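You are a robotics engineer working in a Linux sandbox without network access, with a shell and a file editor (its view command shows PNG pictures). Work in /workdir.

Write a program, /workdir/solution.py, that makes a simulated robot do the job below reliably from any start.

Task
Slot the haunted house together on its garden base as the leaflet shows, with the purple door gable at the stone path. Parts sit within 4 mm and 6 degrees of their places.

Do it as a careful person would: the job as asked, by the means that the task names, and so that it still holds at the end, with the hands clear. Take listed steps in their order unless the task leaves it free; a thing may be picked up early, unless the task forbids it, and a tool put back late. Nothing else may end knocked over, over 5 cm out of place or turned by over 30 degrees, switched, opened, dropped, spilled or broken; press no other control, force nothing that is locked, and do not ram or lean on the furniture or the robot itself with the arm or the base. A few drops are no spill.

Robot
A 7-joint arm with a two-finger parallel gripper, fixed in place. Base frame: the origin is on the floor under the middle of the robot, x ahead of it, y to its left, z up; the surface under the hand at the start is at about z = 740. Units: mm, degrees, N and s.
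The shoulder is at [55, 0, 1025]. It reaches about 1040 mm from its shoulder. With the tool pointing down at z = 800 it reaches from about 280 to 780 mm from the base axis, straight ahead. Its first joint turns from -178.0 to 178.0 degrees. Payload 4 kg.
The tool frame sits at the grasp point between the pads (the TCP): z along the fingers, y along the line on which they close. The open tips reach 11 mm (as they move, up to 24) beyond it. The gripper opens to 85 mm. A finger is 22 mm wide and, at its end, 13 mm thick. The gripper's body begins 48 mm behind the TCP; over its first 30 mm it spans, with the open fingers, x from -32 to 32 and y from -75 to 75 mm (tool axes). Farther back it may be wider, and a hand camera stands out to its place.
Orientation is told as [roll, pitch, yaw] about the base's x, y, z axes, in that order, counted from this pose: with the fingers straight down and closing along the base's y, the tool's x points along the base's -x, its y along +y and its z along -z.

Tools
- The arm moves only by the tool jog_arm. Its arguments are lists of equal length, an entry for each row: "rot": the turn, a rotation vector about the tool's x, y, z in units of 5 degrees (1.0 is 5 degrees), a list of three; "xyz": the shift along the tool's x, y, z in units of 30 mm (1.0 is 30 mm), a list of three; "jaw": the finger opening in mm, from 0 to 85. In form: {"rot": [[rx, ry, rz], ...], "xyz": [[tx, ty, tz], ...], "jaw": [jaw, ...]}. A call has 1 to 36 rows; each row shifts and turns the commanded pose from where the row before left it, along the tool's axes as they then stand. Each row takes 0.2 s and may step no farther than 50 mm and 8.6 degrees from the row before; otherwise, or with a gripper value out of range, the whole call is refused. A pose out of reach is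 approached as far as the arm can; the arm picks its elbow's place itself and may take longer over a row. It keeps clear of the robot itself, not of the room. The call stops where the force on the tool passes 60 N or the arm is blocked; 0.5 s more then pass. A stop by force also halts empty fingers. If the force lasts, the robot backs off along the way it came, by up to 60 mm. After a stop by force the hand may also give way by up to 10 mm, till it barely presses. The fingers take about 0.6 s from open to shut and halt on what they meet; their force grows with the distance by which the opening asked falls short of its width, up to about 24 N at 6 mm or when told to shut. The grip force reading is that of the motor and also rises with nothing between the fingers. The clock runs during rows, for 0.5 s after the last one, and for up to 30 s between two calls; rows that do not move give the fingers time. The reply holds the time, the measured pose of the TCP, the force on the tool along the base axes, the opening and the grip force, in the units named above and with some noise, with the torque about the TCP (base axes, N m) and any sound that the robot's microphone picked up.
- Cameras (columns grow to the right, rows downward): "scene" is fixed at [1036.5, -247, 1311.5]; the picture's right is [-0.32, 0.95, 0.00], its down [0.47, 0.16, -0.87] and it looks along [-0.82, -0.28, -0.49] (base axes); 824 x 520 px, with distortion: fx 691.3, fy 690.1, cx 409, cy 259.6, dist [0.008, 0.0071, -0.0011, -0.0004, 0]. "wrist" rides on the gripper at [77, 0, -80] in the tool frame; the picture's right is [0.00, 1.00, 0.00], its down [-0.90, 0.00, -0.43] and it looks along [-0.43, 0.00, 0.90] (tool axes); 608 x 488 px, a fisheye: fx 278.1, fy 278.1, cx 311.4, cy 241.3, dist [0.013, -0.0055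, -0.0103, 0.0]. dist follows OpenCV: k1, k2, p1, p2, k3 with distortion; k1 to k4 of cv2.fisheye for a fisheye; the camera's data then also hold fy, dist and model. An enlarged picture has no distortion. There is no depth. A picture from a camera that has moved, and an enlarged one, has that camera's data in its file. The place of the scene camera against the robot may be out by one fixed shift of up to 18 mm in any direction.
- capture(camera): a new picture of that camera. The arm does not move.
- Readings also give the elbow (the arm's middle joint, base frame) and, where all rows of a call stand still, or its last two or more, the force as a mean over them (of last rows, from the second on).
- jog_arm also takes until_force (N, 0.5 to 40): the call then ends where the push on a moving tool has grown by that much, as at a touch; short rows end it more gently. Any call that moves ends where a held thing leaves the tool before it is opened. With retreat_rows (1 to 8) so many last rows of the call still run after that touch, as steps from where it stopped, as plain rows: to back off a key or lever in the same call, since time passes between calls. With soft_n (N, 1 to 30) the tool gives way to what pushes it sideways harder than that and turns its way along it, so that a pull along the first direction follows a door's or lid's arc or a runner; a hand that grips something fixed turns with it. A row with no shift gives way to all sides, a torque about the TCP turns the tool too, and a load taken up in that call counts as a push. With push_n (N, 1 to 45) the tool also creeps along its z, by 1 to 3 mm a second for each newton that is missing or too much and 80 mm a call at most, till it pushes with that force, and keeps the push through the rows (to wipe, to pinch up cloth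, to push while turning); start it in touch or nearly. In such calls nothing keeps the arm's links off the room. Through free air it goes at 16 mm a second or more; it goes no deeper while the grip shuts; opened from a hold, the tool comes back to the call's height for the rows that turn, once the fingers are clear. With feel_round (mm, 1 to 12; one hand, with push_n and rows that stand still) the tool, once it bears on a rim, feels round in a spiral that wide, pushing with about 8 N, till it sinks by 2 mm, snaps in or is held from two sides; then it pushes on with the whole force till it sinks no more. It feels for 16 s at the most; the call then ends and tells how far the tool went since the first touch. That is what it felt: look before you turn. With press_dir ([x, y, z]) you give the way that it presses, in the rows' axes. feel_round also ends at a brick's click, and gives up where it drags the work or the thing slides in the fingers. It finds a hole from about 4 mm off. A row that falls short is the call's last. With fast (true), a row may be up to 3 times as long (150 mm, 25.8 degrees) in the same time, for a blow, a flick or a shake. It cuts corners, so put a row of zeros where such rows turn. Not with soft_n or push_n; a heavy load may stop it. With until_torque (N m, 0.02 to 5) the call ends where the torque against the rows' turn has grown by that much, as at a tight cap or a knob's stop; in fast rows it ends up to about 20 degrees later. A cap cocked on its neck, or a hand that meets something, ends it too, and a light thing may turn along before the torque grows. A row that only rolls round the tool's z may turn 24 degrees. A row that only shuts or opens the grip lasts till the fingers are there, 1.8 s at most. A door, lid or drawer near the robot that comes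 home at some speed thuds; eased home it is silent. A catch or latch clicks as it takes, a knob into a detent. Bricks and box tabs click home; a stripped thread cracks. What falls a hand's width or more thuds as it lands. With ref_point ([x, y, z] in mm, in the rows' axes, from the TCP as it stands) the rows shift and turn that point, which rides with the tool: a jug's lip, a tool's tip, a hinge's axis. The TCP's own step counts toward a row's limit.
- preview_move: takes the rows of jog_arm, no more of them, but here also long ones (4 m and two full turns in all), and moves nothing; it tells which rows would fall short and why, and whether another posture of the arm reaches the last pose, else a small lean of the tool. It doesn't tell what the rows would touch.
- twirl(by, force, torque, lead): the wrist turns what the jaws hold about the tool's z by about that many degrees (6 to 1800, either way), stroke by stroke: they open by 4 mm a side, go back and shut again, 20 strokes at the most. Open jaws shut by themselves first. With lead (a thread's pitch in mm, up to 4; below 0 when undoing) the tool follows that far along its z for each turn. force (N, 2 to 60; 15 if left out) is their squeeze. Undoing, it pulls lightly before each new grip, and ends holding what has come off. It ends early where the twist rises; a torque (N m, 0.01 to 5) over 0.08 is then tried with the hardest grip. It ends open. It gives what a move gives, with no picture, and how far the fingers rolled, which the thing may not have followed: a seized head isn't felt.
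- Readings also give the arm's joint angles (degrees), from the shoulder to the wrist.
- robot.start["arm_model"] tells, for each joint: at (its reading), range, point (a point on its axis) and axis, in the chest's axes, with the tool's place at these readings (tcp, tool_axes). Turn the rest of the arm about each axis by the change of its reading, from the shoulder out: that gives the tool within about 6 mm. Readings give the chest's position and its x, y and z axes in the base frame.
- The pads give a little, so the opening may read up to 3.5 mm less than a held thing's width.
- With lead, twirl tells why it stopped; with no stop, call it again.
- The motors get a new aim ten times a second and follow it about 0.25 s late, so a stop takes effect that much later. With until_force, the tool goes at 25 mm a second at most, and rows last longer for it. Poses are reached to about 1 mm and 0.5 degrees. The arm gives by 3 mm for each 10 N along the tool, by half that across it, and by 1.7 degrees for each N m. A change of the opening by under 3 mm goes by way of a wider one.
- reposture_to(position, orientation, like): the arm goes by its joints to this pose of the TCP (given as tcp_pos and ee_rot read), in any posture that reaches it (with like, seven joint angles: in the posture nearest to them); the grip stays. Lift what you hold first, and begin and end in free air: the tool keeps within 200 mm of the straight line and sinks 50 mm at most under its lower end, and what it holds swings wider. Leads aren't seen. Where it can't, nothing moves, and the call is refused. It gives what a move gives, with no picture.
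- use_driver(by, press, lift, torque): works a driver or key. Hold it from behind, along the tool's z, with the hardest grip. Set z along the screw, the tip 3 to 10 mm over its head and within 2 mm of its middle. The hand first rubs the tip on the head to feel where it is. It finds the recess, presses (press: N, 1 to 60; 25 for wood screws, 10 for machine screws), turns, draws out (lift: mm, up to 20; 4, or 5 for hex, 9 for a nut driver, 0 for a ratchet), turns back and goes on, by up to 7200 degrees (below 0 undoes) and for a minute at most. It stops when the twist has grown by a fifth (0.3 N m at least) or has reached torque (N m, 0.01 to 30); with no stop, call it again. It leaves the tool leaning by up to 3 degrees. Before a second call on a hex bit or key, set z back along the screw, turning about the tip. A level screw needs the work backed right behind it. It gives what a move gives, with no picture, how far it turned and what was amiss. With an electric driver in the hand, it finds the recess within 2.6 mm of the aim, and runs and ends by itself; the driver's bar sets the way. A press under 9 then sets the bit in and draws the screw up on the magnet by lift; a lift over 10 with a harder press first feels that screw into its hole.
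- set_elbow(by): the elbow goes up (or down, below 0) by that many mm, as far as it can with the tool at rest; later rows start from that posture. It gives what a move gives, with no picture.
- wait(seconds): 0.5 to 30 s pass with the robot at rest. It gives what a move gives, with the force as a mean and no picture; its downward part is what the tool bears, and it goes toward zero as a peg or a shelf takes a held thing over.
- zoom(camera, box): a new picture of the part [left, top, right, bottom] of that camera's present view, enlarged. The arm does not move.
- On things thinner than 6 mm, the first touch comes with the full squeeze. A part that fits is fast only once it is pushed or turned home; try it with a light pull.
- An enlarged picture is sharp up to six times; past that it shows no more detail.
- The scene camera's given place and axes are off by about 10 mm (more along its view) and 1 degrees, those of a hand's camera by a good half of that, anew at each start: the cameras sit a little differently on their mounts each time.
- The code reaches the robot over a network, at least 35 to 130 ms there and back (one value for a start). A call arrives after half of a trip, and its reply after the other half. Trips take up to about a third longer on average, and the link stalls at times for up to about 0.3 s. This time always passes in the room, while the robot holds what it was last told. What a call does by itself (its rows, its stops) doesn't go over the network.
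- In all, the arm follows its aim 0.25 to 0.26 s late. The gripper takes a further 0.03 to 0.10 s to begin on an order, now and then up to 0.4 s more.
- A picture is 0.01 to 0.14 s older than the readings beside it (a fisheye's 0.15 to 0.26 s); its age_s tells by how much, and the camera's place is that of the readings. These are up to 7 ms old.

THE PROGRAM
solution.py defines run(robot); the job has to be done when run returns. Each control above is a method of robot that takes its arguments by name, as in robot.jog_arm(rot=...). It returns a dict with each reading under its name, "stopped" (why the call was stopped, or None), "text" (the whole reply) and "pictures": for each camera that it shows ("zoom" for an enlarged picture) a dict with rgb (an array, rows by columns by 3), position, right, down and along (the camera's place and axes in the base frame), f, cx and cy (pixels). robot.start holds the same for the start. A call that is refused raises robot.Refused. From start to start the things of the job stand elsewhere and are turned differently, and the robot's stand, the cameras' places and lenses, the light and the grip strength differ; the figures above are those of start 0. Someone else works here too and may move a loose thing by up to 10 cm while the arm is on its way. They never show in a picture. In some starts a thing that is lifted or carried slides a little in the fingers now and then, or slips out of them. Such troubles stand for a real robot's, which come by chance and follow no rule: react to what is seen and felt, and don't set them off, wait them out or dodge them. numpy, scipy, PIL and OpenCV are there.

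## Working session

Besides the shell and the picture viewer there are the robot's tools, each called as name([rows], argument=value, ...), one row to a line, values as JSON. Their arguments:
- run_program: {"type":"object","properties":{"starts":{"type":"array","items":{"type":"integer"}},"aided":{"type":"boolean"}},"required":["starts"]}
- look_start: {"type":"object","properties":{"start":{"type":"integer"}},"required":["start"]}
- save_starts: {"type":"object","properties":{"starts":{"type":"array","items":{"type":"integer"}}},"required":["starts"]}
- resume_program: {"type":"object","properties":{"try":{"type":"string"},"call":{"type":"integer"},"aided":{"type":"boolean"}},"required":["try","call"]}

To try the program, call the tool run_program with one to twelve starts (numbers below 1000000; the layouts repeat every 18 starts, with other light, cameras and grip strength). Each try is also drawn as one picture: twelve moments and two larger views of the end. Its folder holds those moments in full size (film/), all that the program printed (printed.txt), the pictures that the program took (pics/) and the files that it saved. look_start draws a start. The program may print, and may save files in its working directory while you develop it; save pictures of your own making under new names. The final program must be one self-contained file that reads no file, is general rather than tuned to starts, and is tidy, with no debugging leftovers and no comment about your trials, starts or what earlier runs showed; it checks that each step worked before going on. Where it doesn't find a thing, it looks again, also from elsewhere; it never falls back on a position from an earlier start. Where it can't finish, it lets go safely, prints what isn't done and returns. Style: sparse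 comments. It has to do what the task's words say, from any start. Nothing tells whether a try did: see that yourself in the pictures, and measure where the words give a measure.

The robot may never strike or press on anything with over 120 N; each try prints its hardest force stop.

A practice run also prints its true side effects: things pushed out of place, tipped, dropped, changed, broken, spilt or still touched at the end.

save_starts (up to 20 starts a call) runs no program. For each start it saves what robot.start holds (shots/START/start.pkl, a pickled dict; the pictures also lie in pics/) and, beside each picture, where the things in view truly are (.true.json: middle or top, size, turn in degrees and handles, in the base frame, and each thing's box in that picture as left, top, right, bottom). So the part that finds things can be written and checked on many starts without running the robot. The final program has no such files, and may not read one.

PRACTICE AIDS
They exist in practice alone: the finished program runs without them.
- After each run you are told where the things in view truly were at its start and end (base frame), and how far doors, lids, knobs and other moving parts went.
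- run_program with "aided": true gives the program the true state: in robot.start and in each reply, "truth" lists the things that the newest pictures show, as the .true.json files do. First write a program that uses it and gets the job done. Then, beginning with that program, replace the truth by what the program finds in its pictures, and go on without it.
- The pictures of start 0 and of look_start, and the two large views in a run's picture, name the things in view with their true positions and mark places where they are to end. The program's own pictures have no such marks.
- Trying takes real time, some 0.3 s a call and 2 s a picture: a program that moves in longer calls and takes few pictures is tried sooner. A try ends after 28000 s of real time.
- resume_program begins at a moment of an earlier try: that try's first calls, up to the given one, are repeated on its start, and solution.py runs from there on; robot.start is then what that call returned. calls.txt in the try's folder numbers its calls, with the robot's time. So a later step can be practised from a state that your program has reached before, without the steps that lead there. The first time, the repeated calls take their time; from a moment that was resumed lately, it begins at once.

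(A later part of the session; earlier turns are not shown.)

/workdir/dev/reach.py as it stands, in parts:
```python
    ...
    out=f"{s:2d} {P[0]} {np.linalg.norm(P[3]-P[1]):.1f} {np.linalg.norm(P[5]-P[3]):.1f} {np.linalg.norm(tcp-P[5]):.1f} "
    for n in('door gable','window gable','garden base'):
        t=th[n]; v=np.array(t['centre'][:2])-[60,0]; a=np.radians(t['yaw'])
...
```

View /workdir/dev/m.png

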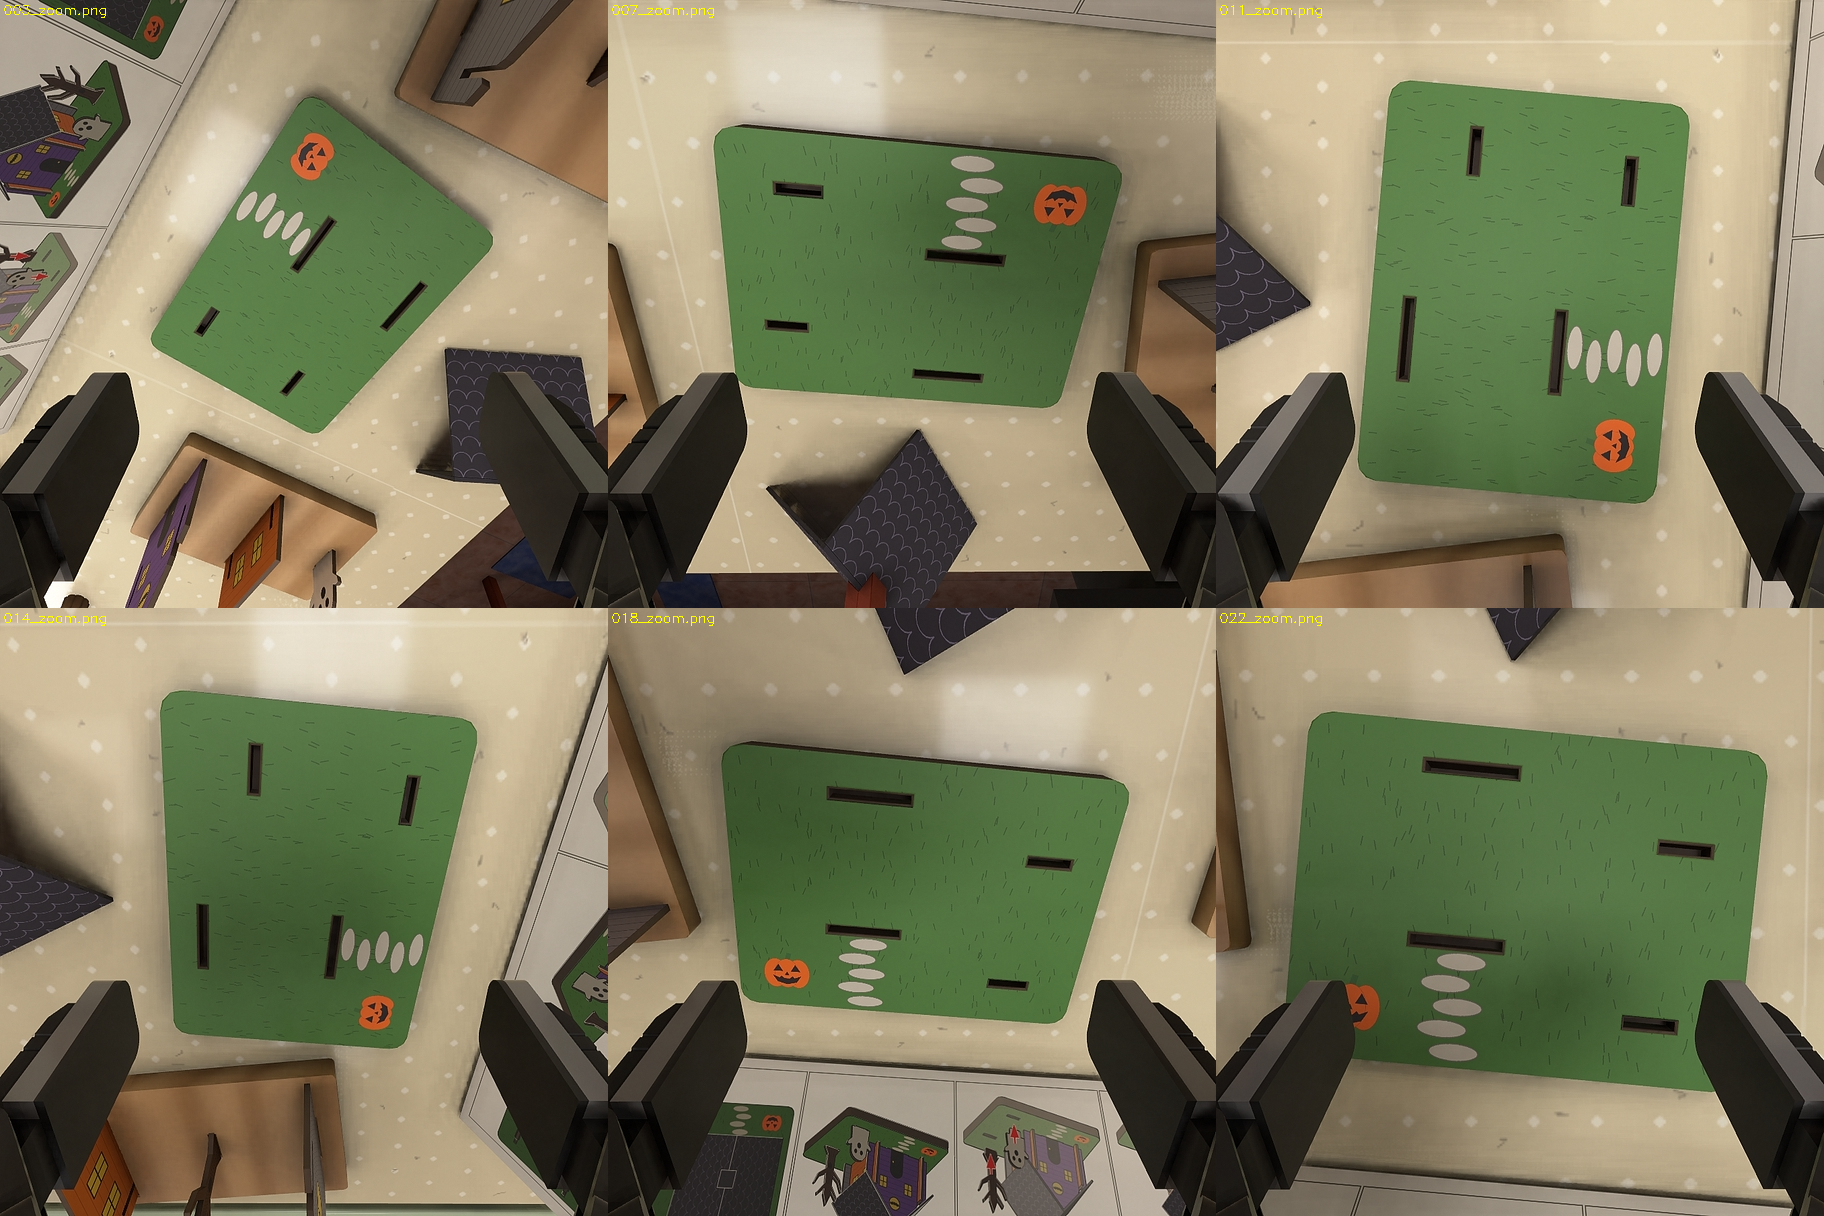

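```bash
cd /workdir; cat > dev/lib.py <<'E'
import numpy as np, cv2, pickle
from scipy.spatial.transform import Rotation as Rot
from scipy.optimize import least_squares
from scipy.ndimage import map_coordinates, gaussian_filter1d
R0=np.diag([-1.,1,-1])
def Rz(a): return Rot.from_euler('z',a,degrees=True).as_matrix()
def Ry(a): return Rot.from_euler('y',a,degrees=True).as_matrix()
def Rx(a): return Rot.from_euler('x',a,degrees=True).as_matrix()
def rv(v): return Rot.from_rotvec(np.radians(v)).as_matrix()
def pose(r): return np.array(r['tcp_pos'],float), Rot.from_euler('xyz',r['ee_rot'],degrees=True).as_matrix()@R0
def cam(p,he=np.zeros(6)):
    R=np.stack([p['right'],p['down'],p['along']],1); u,_,v=np.linalg.svd(R); R=u@v
    return p['position']+R@he[:3], R@rv(he[3:6])
def proj(p,X,he=np.zeros(6)):
    c,R=cam(p,he); q=(X-c)@R
    k=1+(he[6] if len(he)>6 else 0)
    o=he[7:9] if len(he)>7 else 0
    return q[...,:2]/q[...,2:]*p['f']*k+[p['cx'],p['cy']]+o
def rectify(p,he,o,ex,ey,x0,x1,y0,y1,s):
    xs=np.arange(x0,x1+1e-6,1/s); ys=np.arange(y1,y0-1e-6,-1/s)
    X=o+xs[None,:,None]*ex+ys[:,None,None]*ey
    uv=proj(p,X,he).astype(np.float32)
    return cv2.remap(np.ascontiguousarray(p['rgb'][...,::-1]),uv[...,0],uv[...,1],cv2.INTER_CUBIC)
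def grid(im,x0,x1,y0,y1,s,step=10):
    im=im.copy()
    for x in np.arange(np.ceil(x0/step)*step,x1,step):
        u=int(round((x-x0)*s)); im[::4,u]=(255,255,0); cv2.putText(im,str(int(x)),(u+2,12),0,.4,(0,0,255),1)
    for y in np.arange(np.ceil(y0/step)*step,y1,step):
        v=min(int(round((y1-y)*s)),len(im)-1); im[v,::4]=(255,255,0); cv2.putText(im,str(int(y)),(2,v-2),0,.4,(0,0,255),1)
    return im
E
cat > dev/fit1.py <<'E'
import sys; sys.path.insert(0,'dev')
from lib import *
L=pickle.load(open('runs/004_start7/log.pkl','rb'))
P=[r['pictures']['zoom'] for r in L if r['pictures']]
for r in L:
    if r['pictures']:
        p,R=pose(r); c,C=cam(r['pictures']['zoom']); print((R.T@(c-p)).round(2),(R.T@C)[:,2].round(4),r['pictures']['zoom']['f'],r['pictures']['zoom']['cx'],r['pictures']['zoom']['cy'])
segs=[((-88,-75),(88,-75)),((100,-63),(100,63)),((88,75),(-88,75)),((-100,63),(-100,-63))]
pts=[];tan=[]
for a,b in segs:
    a=np.array(a+(0,),float);b=np.array(b+(0,),float)
    for t in np.linspace(0,1,40): pts.append(a+(b-a)*t); tan.append((b-a)/np.linalg.norm(b-a))
pts=np.array(pts);tan=np.array(tan)
x=np.r_[315,-518,756,-5,np.zeros(9)]
def W(x,X): return X@Rz(x[3]).T+x[:3]
for rng in (25,10,4,3,3):
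    obs=[]
    for p in P:
        u=proj(p,W(x,pts),x[4:]); t=proj(p,W(x,pts+tan),x[4:])-u; t/=np.linalg.norm(t,axis=1)[:,None]; n=np.c_[-t[:,1],t[:,0]]
        s=np.arange(-rng-2,rng+2.01,.25); q=u[:,None]+s[None,:,None]*n[:,None]
        im=p['rgb'].astype(float); g=im[...,1]-im[...,0]
        pr=map_coordinates(g,[q[...,1],q[...,0]],order=1); d=-gaussian_filter1d(pr,3,order=1,axis=1)*4
        k=d.argmax(1); ok=d.max(1)>5
        obs.append((ok,u+s[k][:,None]*n,n))
    def res(x,nf=0):
        return np.concatenate([((proj(p,W(x,pts),x[4:])-m)*n).sum(1)[ok] for p,(ok,m,n) in zip(P,obs)]+[x[10:11]*1e5,x[11:]*1e3])
    r=least_squares(res,x,loss='soft_l1',f_scale=.3); x=r.x
    print(x.round(3),np.median(abs(r.fun)),len(r.fun))
for p,(ok,m,n) in zip(P,obs):
    e=((proj(p,W(x,pts),x[4:])-m)*n).sum(1); e[~ok]=np.nan
    print(np.nanmedian(e.reshape(4,40),1).round(2))
R=Rz(x[3])
im=rectify(P[2],x[4:],x[:3],R[:,0],R[:,1],-105,105,-80,80,6)
cv2.imwrite('dev/m.png',grid(im,-105,105,-80,80,6))
np.save('dev/x.npy',x)
E
python3 dev/fit1.py
```

```text
Traceback (most recent call last):
  File "/workdir/dev/fit1.py", line 7, in <module>
    p,R=pose(r); c,C=cam(r['pictures']['zoom']); print((R.T@(c-p)).round(2),(R.T@C)[:,2].round(4),r['pictures']['zoom']['f'],r['pictures']['zoom']['cx'],r['pictures']['zoom']['cy'])
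        ~~~~^^^
  File "/workdir/dev/lib.py", line 10, in pose
    def pose(r): return np.array(r['tcp_pos'],float), Rot.from_euler('xyz',r['ee_rot'],degrees=True).as_matrix()@R0
                                 ~^^^^^^^^^^^
KeyError: 'tcp_pos'
```

View /workdir/dev/m.png

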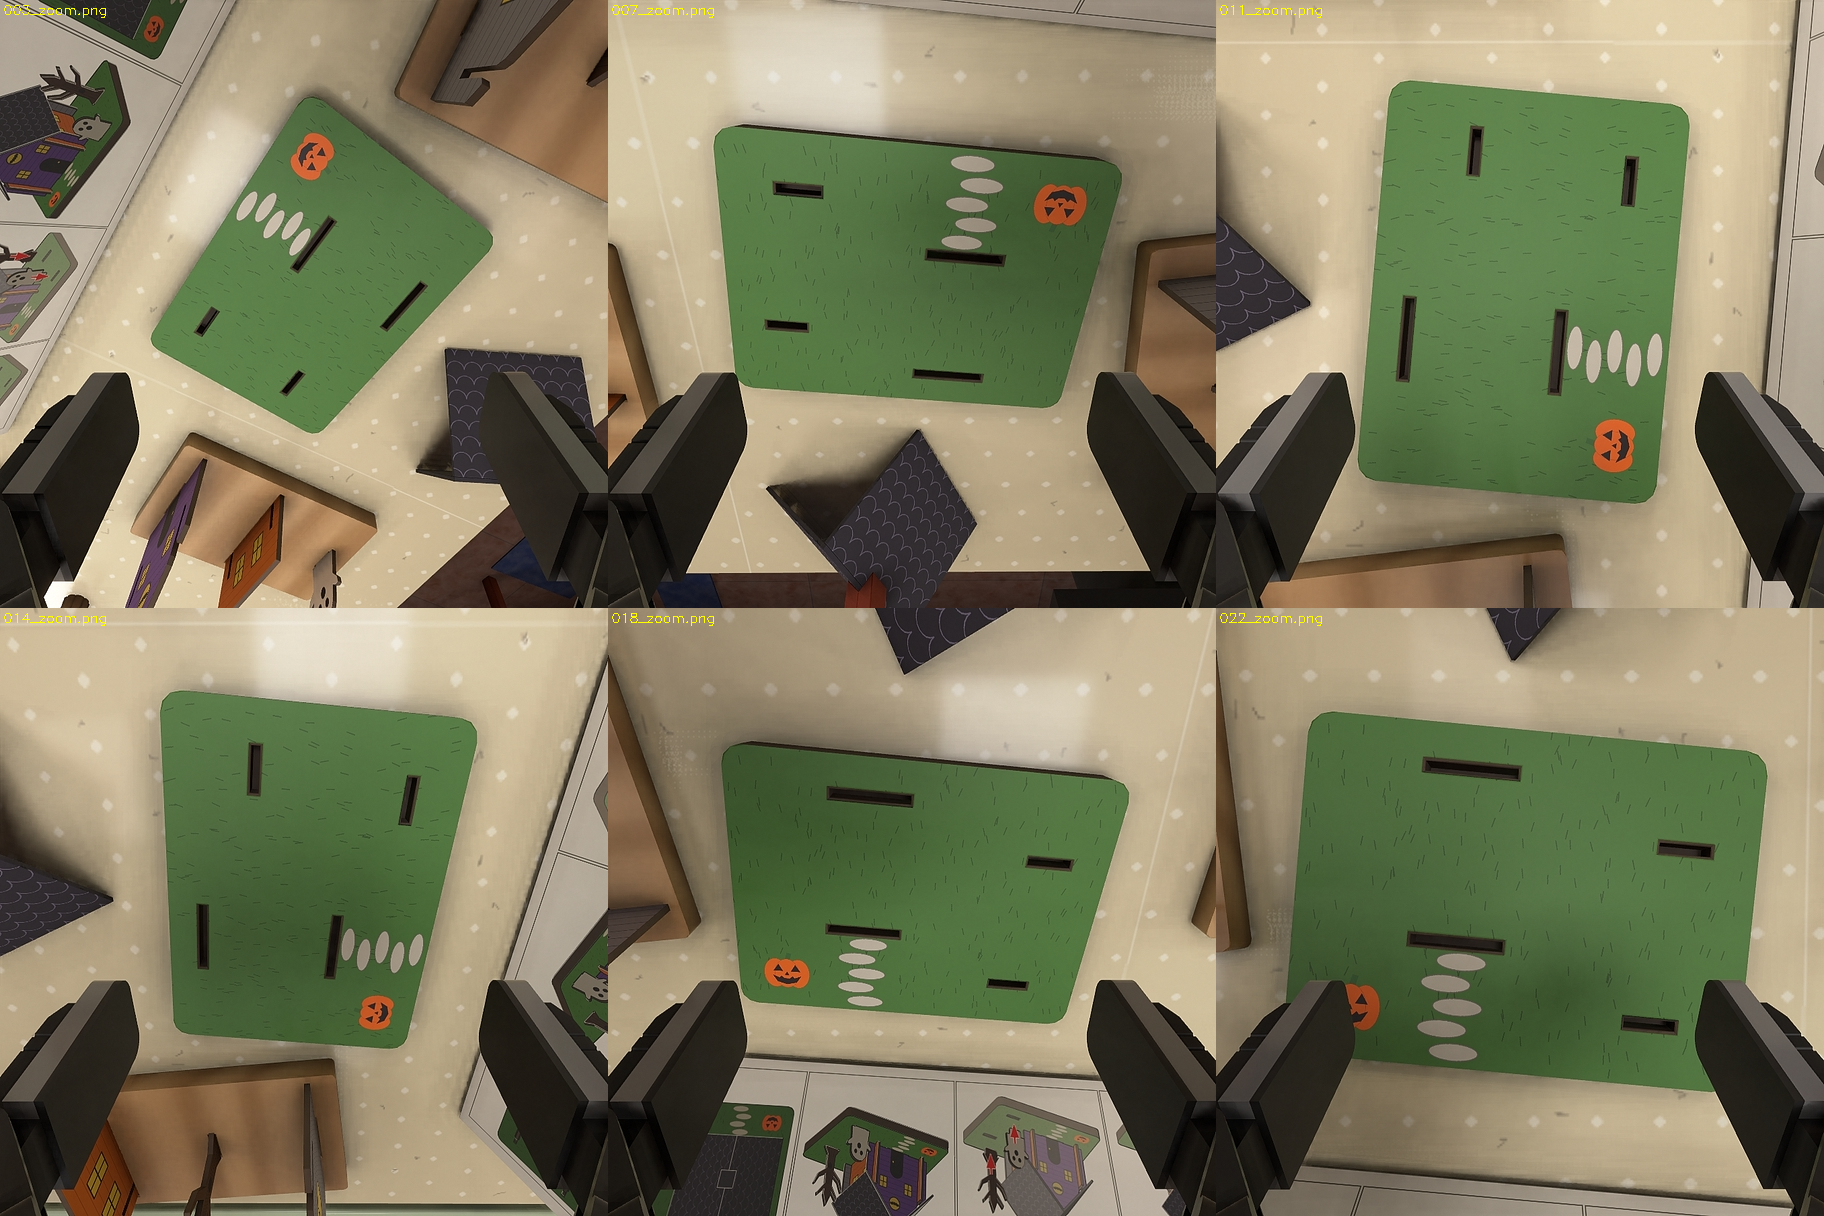

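```bash
cd /workdir; python3 - <<'E'
s=open('dev/fit1.py').read()
a=s.index('for r in L:'); b=s.index('segs=')
s=s[:a]+"""print(L[1].keys(),L[1]['text'])
for r0,r in zip(L[::2],L[1::2]):
    p,R=pose(r0); c,C=cam(r['pictures']['zoom']); print((R.T@(c-p)).round(2),(R.T@C)[:,2].round(4),r['pictures']['zoom']['f'],r['pictures']['zoom']['cx'],r['pictures']['zoom']['cy'])
"""+s[b:]
open('dev/fit1.py','w').write(s)
E
python3 dev/fit1.py
```

```text
dict_keys(['stopped', 'text', '1.63 times; it has an f, cx and cy of its own', 'pictures']) 1.63 times; it has an f, cx and cy of its own
[ 75.75   0.98 -79.36] [-0.4289 -0.0054  0.9034] 452.0 304.8 304.6
[ 76.62  -0.64 -80.47] [-0.4284 -0.0024  0.9036] 452.0 304.8 304.6
[ 77.39  -0.42 -78.85] [-0.4292 -0.002   0.9032] 452.0 304.8 304.6
[ 77.64  -0.21 -79.56] [-4.307e-01  1.000e-04  9.025e-01] 452.0 304.8 304.6
[ 77.28   1.17 -79.31] [-0.43   -0.001   0.9028] 452.0 304.8 304.6
[ 76.92   0.87 -79.67] [-4.304e-01 -3.000e-04  9.026e-01] 452.0 304.8 304.6
[ 3.15617e+02 -5.17808e+02  7.55405e+02 -5.14900e+00 -1.43600e+00
  6.38100e+00  4.91000e+00 -5.90000e-02  1.07000e-01 -4.60000e-02
 -0.00000e+00 -0.00000e+00 -0.00000e+00] 0.1437880547500853 940
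[ 3.15610e+02 -5.17832e+02  7.55393e+02 -5.04500e+00 -1.53700e+00
  6.38500e+00  4.96300e+00 -6.00000e-02  1.27000e-01 -1.42000e-01
 -0.00000e+00 -0.00000e+00 -0.00000e+00] 0.1329173125859025 942
[ 3.15614e+02 -5.17828e+02  7.55395e+02 -5.09000e+00 -1.43000e+00
  6.40600e+00  4.94700e+00 -5.60000e-02  1.03000e-01 -9.40000e-02
 -0.00000e+00 -0.00000e+00 -0.00000e+00] 0.2056193808144116 942
[ 3.15617e+02 -5.17830e+02  7.55383e+02 -5.08500e+00 -1.45100e+00
  6.41900e+00  4.95800e+00 -5.20000e-02  1.07000e-01 -1.00000e-01
 -0.00000e+00 -0.00000e+00 -0.00000e+00] 0.23120200146275932 942
[ 3.15615e+02 -5.17828e+02  7.55388e+02 -5.08700e+00 -1.43600e+00
  6.40900e+00  4.95100e+00 -5.50000e-02  1.05000e-01 -9.60000e-02
 -0.00000e+00 -0.00000e+00 -0.00000e+00] 0.23019035663605342 942
[0.   0.24 0.24 0.25]
[-0.25  0.    0.   -0.01]
[ 0.23  0.   -0.23 -0.25]
[-0.26  0.24  0.02 -0.25]
[-0.01 -0.01  0.    0.01]
[-0.01 -0.52 -0.    0.52]
```

View /workdir/dev/m.png

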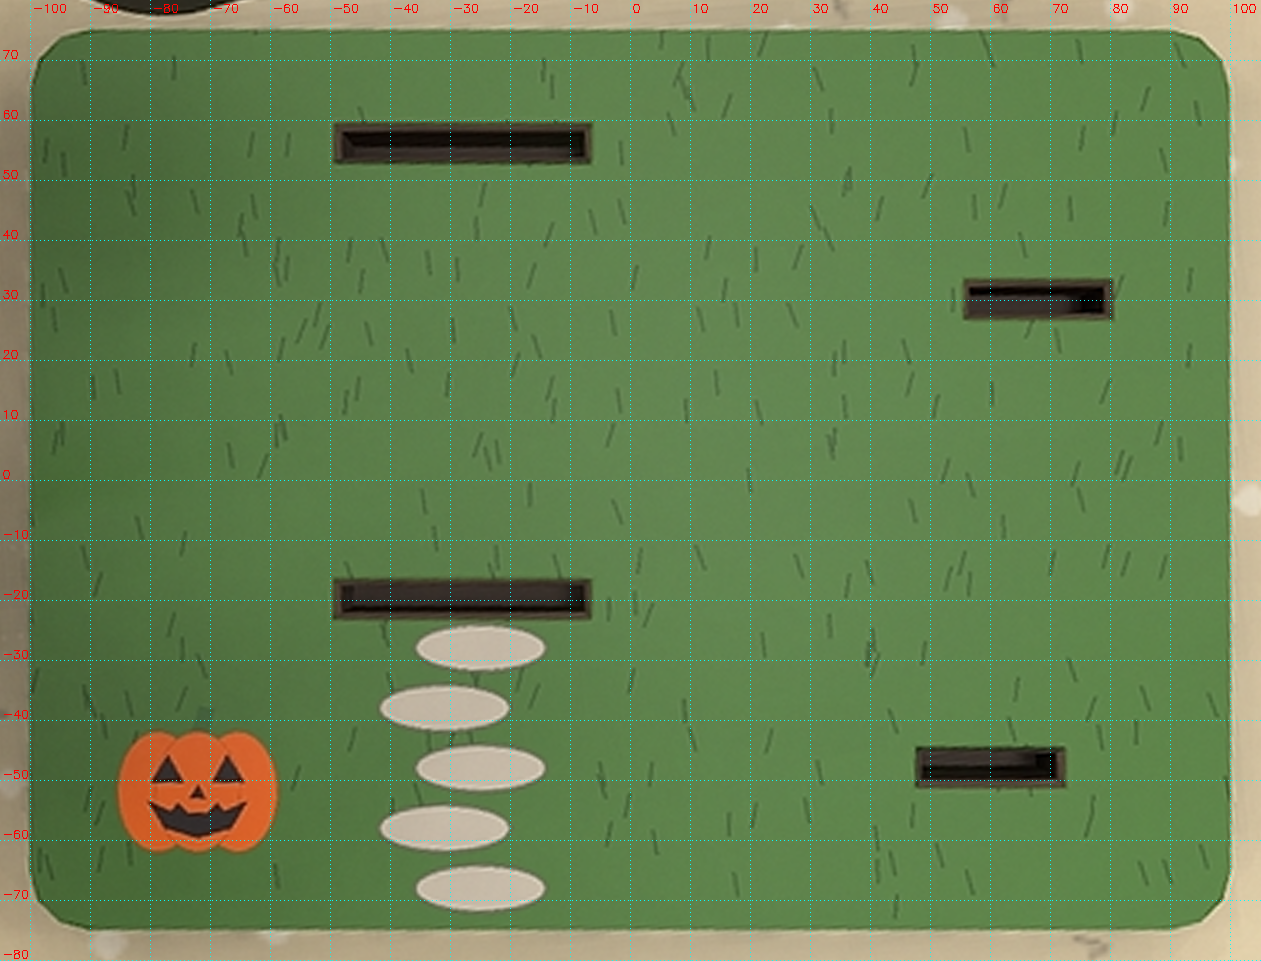

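```bash
cd /workdir; cat > dev/head.py <<'E'
import numpy as np, cv2, pickle, time
from scipy.spatial.transform import Rotation as Rot
R0=np.diag([-1.,1,-1])
np.set_printoptions(suppress=True,linewidth=200)
def pose(r): return np.array(r['tcp_pos'],float), Rot.from_euler('xyz',r['ee_rot'],degrees=True).as_matrix()@R0
def Rz(a): return Rot.from_euler('z',a,degrees=True).as_matrix()
def Ry(a): return Rot.from_euler('y',a,degrees=True).as_matrix()
def Rx(a): return Rot.from_euler('x',a,degrees=True).as_matrix()
class A:
    def __init__(s,robot): s.r=robot; s.last=robot.start; s.jaw=85; s.log=[]
    def go(s,p,R,still=2,step=35,tag='go',**kw):
        p0,Q=pose(s.last); p=np.array(p,float)
        rv=Rot.from_matrix(Q.T@R).as_rotvec()
        n=int(max(1,np.ceil(np.linalg.norm(p-p0)/step),np.ceil(np.degrees(np.linalg.norm(rv))/7)))
        xyz=[];rot=[]
        for i in range(n):
            xyz.append((Q.T@(p-p0)/n/30).tolist()); rot.append((np.degrees(rv)/n/5).tolist()); Q=Q@Rot.from_rotvec(rv/n).as_matrix()
        xyz+=[[0,0,0]]*still; rot+=[[0,0,0]]*still
        s.last=s.r.jog_arm(rot=rot,xyz=xyz,jaw=[s.jaw]*len(rot),**kw)
        s.show(tag,p,R)
    def show(s,tag,p,R):
        q,Q=pose(s.last); l=s.last
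        print(tag,l['t'],np.round(p,1),'err',(q-p).round(2),np.degrees(Rot.from_matrix(Q@R.T).as_rotvec()).round(2),l['stopped'],'F',l['contact_force'],l['ft_torque'],l['opening'],l['gripper_force'],l['joint angles'],[k for k in l if 'sound' in k and l[k]])
    def grip(s,w):
        s.jaw=w; s.last=s.r.jog_arm(rot=[[0,0,0]],xyz=[[0,0,0]],jaw=[w]); s.show('grip',*pose(s.last))
    def zoom(s,cam,box,tag=''):
        r=s.r.zoom(camera=cam,box=[float(b) for b in box]); s.log.append((tag,s.last,r['pictures']['zoom'])); return r
    def cap(s,cam,tag=''):
        r=s.r.capture(camera=cam); s.log.append((tag,s.last,r['pictures'][cam])); return r
    def scene_at(s,X,rad,tag):
        p=s.r.start['pictures']['scene']; d=X-p['position']; z=d@p['along']
        u=p['cx']+p['f']*(d@p['right'])/z; v=p['cy']+p['f']*(d@p['down'])/z; h=rad*p['f']/z
        s.zoom('scene',[max(0,u-h),max(0,v-h),min(823,u+h),min(519,v+h)],tag)
E
cat dev/head.py > solution.py; cat >> solution.py <<'E'
def run(robot):
  a=A(robot)
  try:
    b=np.array([315,-518,756.])
    for yaw,lean,h in [(40,0,170),(110,25,150),(180,0,150)]:
        R=Rz(yaw)@R0@Ry(lean)
        cam=R@np.array([77,0,-80.]); al=R@np.array([-.43,0,.903])
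        p=b-al*((h+80)/-al[2])-cam
        for k in range(3): a.go(p,R)
        a.zoom('wrist',[311-150,241-150,311+150,241+150],'base')
    for d in ([.3,0,0],[.3,.3,0],[.3,.3,.3],[0,0,0],[-1,0,0],[-1,-1,0]):
        a.go(p+d,R,still=0,tag='small')
    a.last=robot.wait(seconds=2); a.show('wait',p+d,R)
    r=a.cap('wrist'); print(r['text'])
    a.scene_at(b,130,'base')
    T=[t for t in robot.start['truth']]
    sc=robot.start['pictures']['scene']['position']
    for name,k,dz in [('window gable',0,22),('bare tree',0,40),('house side',1,14),('ghost',0,14),('door gable',0,22)]:
        t=[t for t in T if t['name']==name][k]
        c=np.array(t['centre']); top=t['foot_top_z'][1]
        R=Rz(t['yaw'])@R0
        if name=='door gable': R=R@Ry(15)
        g=np.array([c[0],c[1],top-dz])
        a.jaw=35
        a.go([*pose(a.last)[0][:2],930],pose(a.last)[1])
        a.go([c[0],c[1],top+35],R); a.go([c[0],c[1],top+35],R)
        a.zoom('wrist',[311-130,241-130,311+130,241+130],name+' above')
        a.go(g,R); a.go(g,R)
        a.grip(0)
        a.go(g+[0,0,6],R,step=3,tag='lift')
        a.go(g+[0,0,25],R,step=6,tag='lift')
        up=np.array([c[0],c[1],1000-dz]); 
        if name=='door gable': up[:2]*=.93
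        a.go(up,R)
        show=np.array([400,-450,top-dz+110])
        v=sc-show; Q=Rz(np.degrees(np.arctan2(v[1],v[0]))+90)@R0
        a.go([400,-450,1000],Q)
        a.go(show,Q); a.go(show,Q)
        a.scene_at(show-[0,0,t['size'][2]/2-dz],t['size'][2]*.5+25,name)
        a.zoom('wrist',[311-100,241-70,311+100,241+130],name+' held')
        a.go([400,-450,1000],Q)
        a.go(up,R)
        a.go(g+[0,0,16],R); a.go(g+[0,0,16],R); a.go(g+[0,0,16],R)
        a.go(g-[0,0,2],R,step=3,until_force=4,still=0,tag='insert')
        print(a.last['text'].replace('\n',' | '))
        a.grip(30)
  finally:
    pickle.dump(a.log,open('log.pkl','wb'))
E
```

```text
(no output)
```

run_program(starts=[7], aided=true)

```text
start 7: the program ran to its end; ended at 180 s after 131 calls; force stops 0; side effects: none; picture: runs/005_start7/film.png
truly, at the start (base frame, mm): garden base middle [315.0, -518.0, 748.0], turned -5.0 degrees; door gable middle [541.0, -521.0, 811.0], turned 178.0 degrees; window gable middle [124.0, -526.0, 811.0], turned -174.0 degrees; bare tree middle [116.0, -451.0, 796.0], turned -174.0 degrees; ghost middle [546.0, -371.0, 778.0], turned 178.0 degrees; house side middle [543.0, -446.0, 779.0], turned 178.0 degrees; house side middle [107.0, -377.0, 779.0], turned -174.0 degrees; house roof middle [343.0, -332.0, 789.0], turned -154.0 degrees; slotted block middle [116.0, -451.0, 748.0], turned -174.0 degrees; leaflet middle [334.0, -748.0, 873.0], turned 175.0 degrees; slotted block middle [543.0, -446.0, 748.0], turned 178.0 degrees
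truly, at the end (base frame, mm): garden base middle [315.0, -518.0, 748.0], turned -5.0 degrees; door gable middle [542.0, -521.0, 811.0], turned 178.0 degrees; window gable middle [125.0, -525.0, 811.0], turned -174.0 degrees; bare tree middle [117.0, -450.0, 796.0], turned -174.0 degrees; ghost middle [546.0, -371.0, 778.0], turned 178.0 degrees; house side middle [544.0, -446.0, 779.0], turned 178.0 degrees; house side middle [109.0, -384.0, 786.0], turned -174.0 degrees; house roof middle [343.0, -332.0, 789.0], turned -154.0 degrees; slotted block middle [544.0, -446.0, 748.0], turned 178.0 degrees; ball of twine middle [625.0, -636.0, 776.0], turned -168.0 degrees; pumpkin stalk middle [755.0, -550.0, 756.0], turned 0.0 degrees; tea light middle [735.0, -350.0, 759.0], turned 0.0 degrees; leaf collar middle [798.0, -459.0, 744.0], turned 20.0 degrees; leaflet middle [334.0, -748.0, 873.0], turned 175.0 degrees; tea light middle [805.0, -350.0, 759.0], turned 0.0 degrees; slotted block middle [117.0, -450.0, 748.0], turned -174.0 degrees
35.4] []
lift 161.6 [ 541. -521.  881.] err [ 0.8  0.1 -0.9] [0.2  0.09 0.05] None F [-0.3, 1.8, -0.8] [0.0, -0.02, 0.0] 3.8 25.9 [-65.7, 62.6, -43.1, 46.2, 28.9, 69.3, 36.0] []
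go 163.4 [ 503.1 -484.5  978. ] err [0.47 1.03 2.2 ] [-0.19  0.21 -0.05] None F [0.1, -0.6, -0.9] [0.0, -0.02, -0.01] 3.8 26.0 [-70.4, 51.1, -47.1, 53.7, 26.9, 74.4, 33.4] []
go 166.5 [ 400. -450. 1000.] err [ 0.3 -1.5 -1.5] [-0.15  0.17  0.11] None F [0.0, 0.5, 0.2] [0.01, 0.03, -0.03] 3.8 25.9 [-66.0, 40.1, -27.7, 61.4, 17.8, 82.2, -32.9] []
go 167.7 [ 400. -450.  966.] err [ 0.3  0.  -0.2] [ 0.05 -0.19 -0.29] None F [0.3, 0.0, 0.2] [0.0, 0.02, -0.04] 3.8 26.1 [-66.4, 41.0, -27.0, 66.0, 17.6, 76.8, -33.8] []
go 168.8 [ 400. -450.  966.] err [0.  0.5 0.9] [ 0.05 -0.19  0.21] None F [0.6, -0.7, 0.6] [-0.02, -0.01, -0.02] 3.8 25.7 [-66.5, 40.8, -27.1, 66.1, 17.7, 76.9, -33.3] []
go 170.2 [ 400. -450. 1000.] err [-0.2  0.1  0.7] [-0.08  0.29  0.21] None F [0.8, -0.5, -0.6] [0.02, -0.03, -0.02] 3.8 26.1 [-65.5, 39.8, -26.7, 61.3, 17.1, 82.6, -32.5] []
go 173.3 [ 503.1 -484.5  978. ] err [-0.03 -0.87 -1.5 ] [ 0.09 -0.1  -0.27] None F [0.4, -0.1, 0.1] [-0.02, 0.01, -0.01] 3.8 26.0 [-70.3, 50.9, -45.6, 54.0, 25.3, 73.5, 34.1] []
go 175.1 [ 541. -521.  872.] err [-2.4 -0.2 -0.6] [0.  0.  0.3] None F [0.5, -0.1, -0.9] [0.03, -0.02, 0.02] 3.8 26.0 [-66.3, 62.7, -42.9, 48.1, 29.1, 67.5, 36.1] []
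go 176.3 [ 541. -521.  872.] err [ 0.6 -0.6  0.1] [-0.   0.  -0.2] None F [0.0, -0.6, -0.5] [-0.01, -0.01, 0.04] 3.8 26.5 [-65.8, 62.8, -42.7, 47.3, 29.0, 67.8, 35.6] []
go 177.4 [ 541. -521.  872.] err [-0.2  0.8  0.4] [-0.   0.  -0.2] None F [-1.1, -0.6, -0.7] [0.01, 0.04, -0.02] 3.8 26.9 [-66.0, 62.6, -42.7, 47.9, 29.0, 67.5, 35.5] []
insert 179.4 [ 541. -521.  854.] err [ 2.  -0.1  1.6] [-0.09  0.1   0.27] None F [0.1, -0.2, 3.0] [0.06, 0.08, 0.04] 3.8 26.0 [-65.8, 63.8, -42.2, 48.2, 29.2, 66.1, 36.0] []
t: 179.4 | tcp_pos: [543.0, -521.1, 855.6] | ee_rot: [0.1, 14.9, 178.3] | contact_force: [0.1, -0.2, 3.0] | ft_torque: [0.06, 0.08, 0.04] | opening: 3.8 | gripper_force: 26.0 | joint angles: [-65.8, 63.8, -42.2, 48.2, 29.2, 66.1, 36.0] | elbow: [208.1, -344.9, 1211.8] | joints allow a turn about the tool's z of: [240.0, -150.0] | chest position: [-0.0, 0.0, 1024.9] | chest axes: [[1.0, 0.0, 0.0], [0.0, 1.0, -0.0001], [0.0, 0.0001, 1.0]]
grip 180.3 [ 542.7 -521.   854.1] err [0. 0. 0.] [0. 0. 0.] None F [0.3, 0.4, -0.1] [0.01, -0.02, -0.01] 30.2 0.1 [-65.8, 63.9, -42.2, 48.4, 29.2, 65.9, 36.0] []
```

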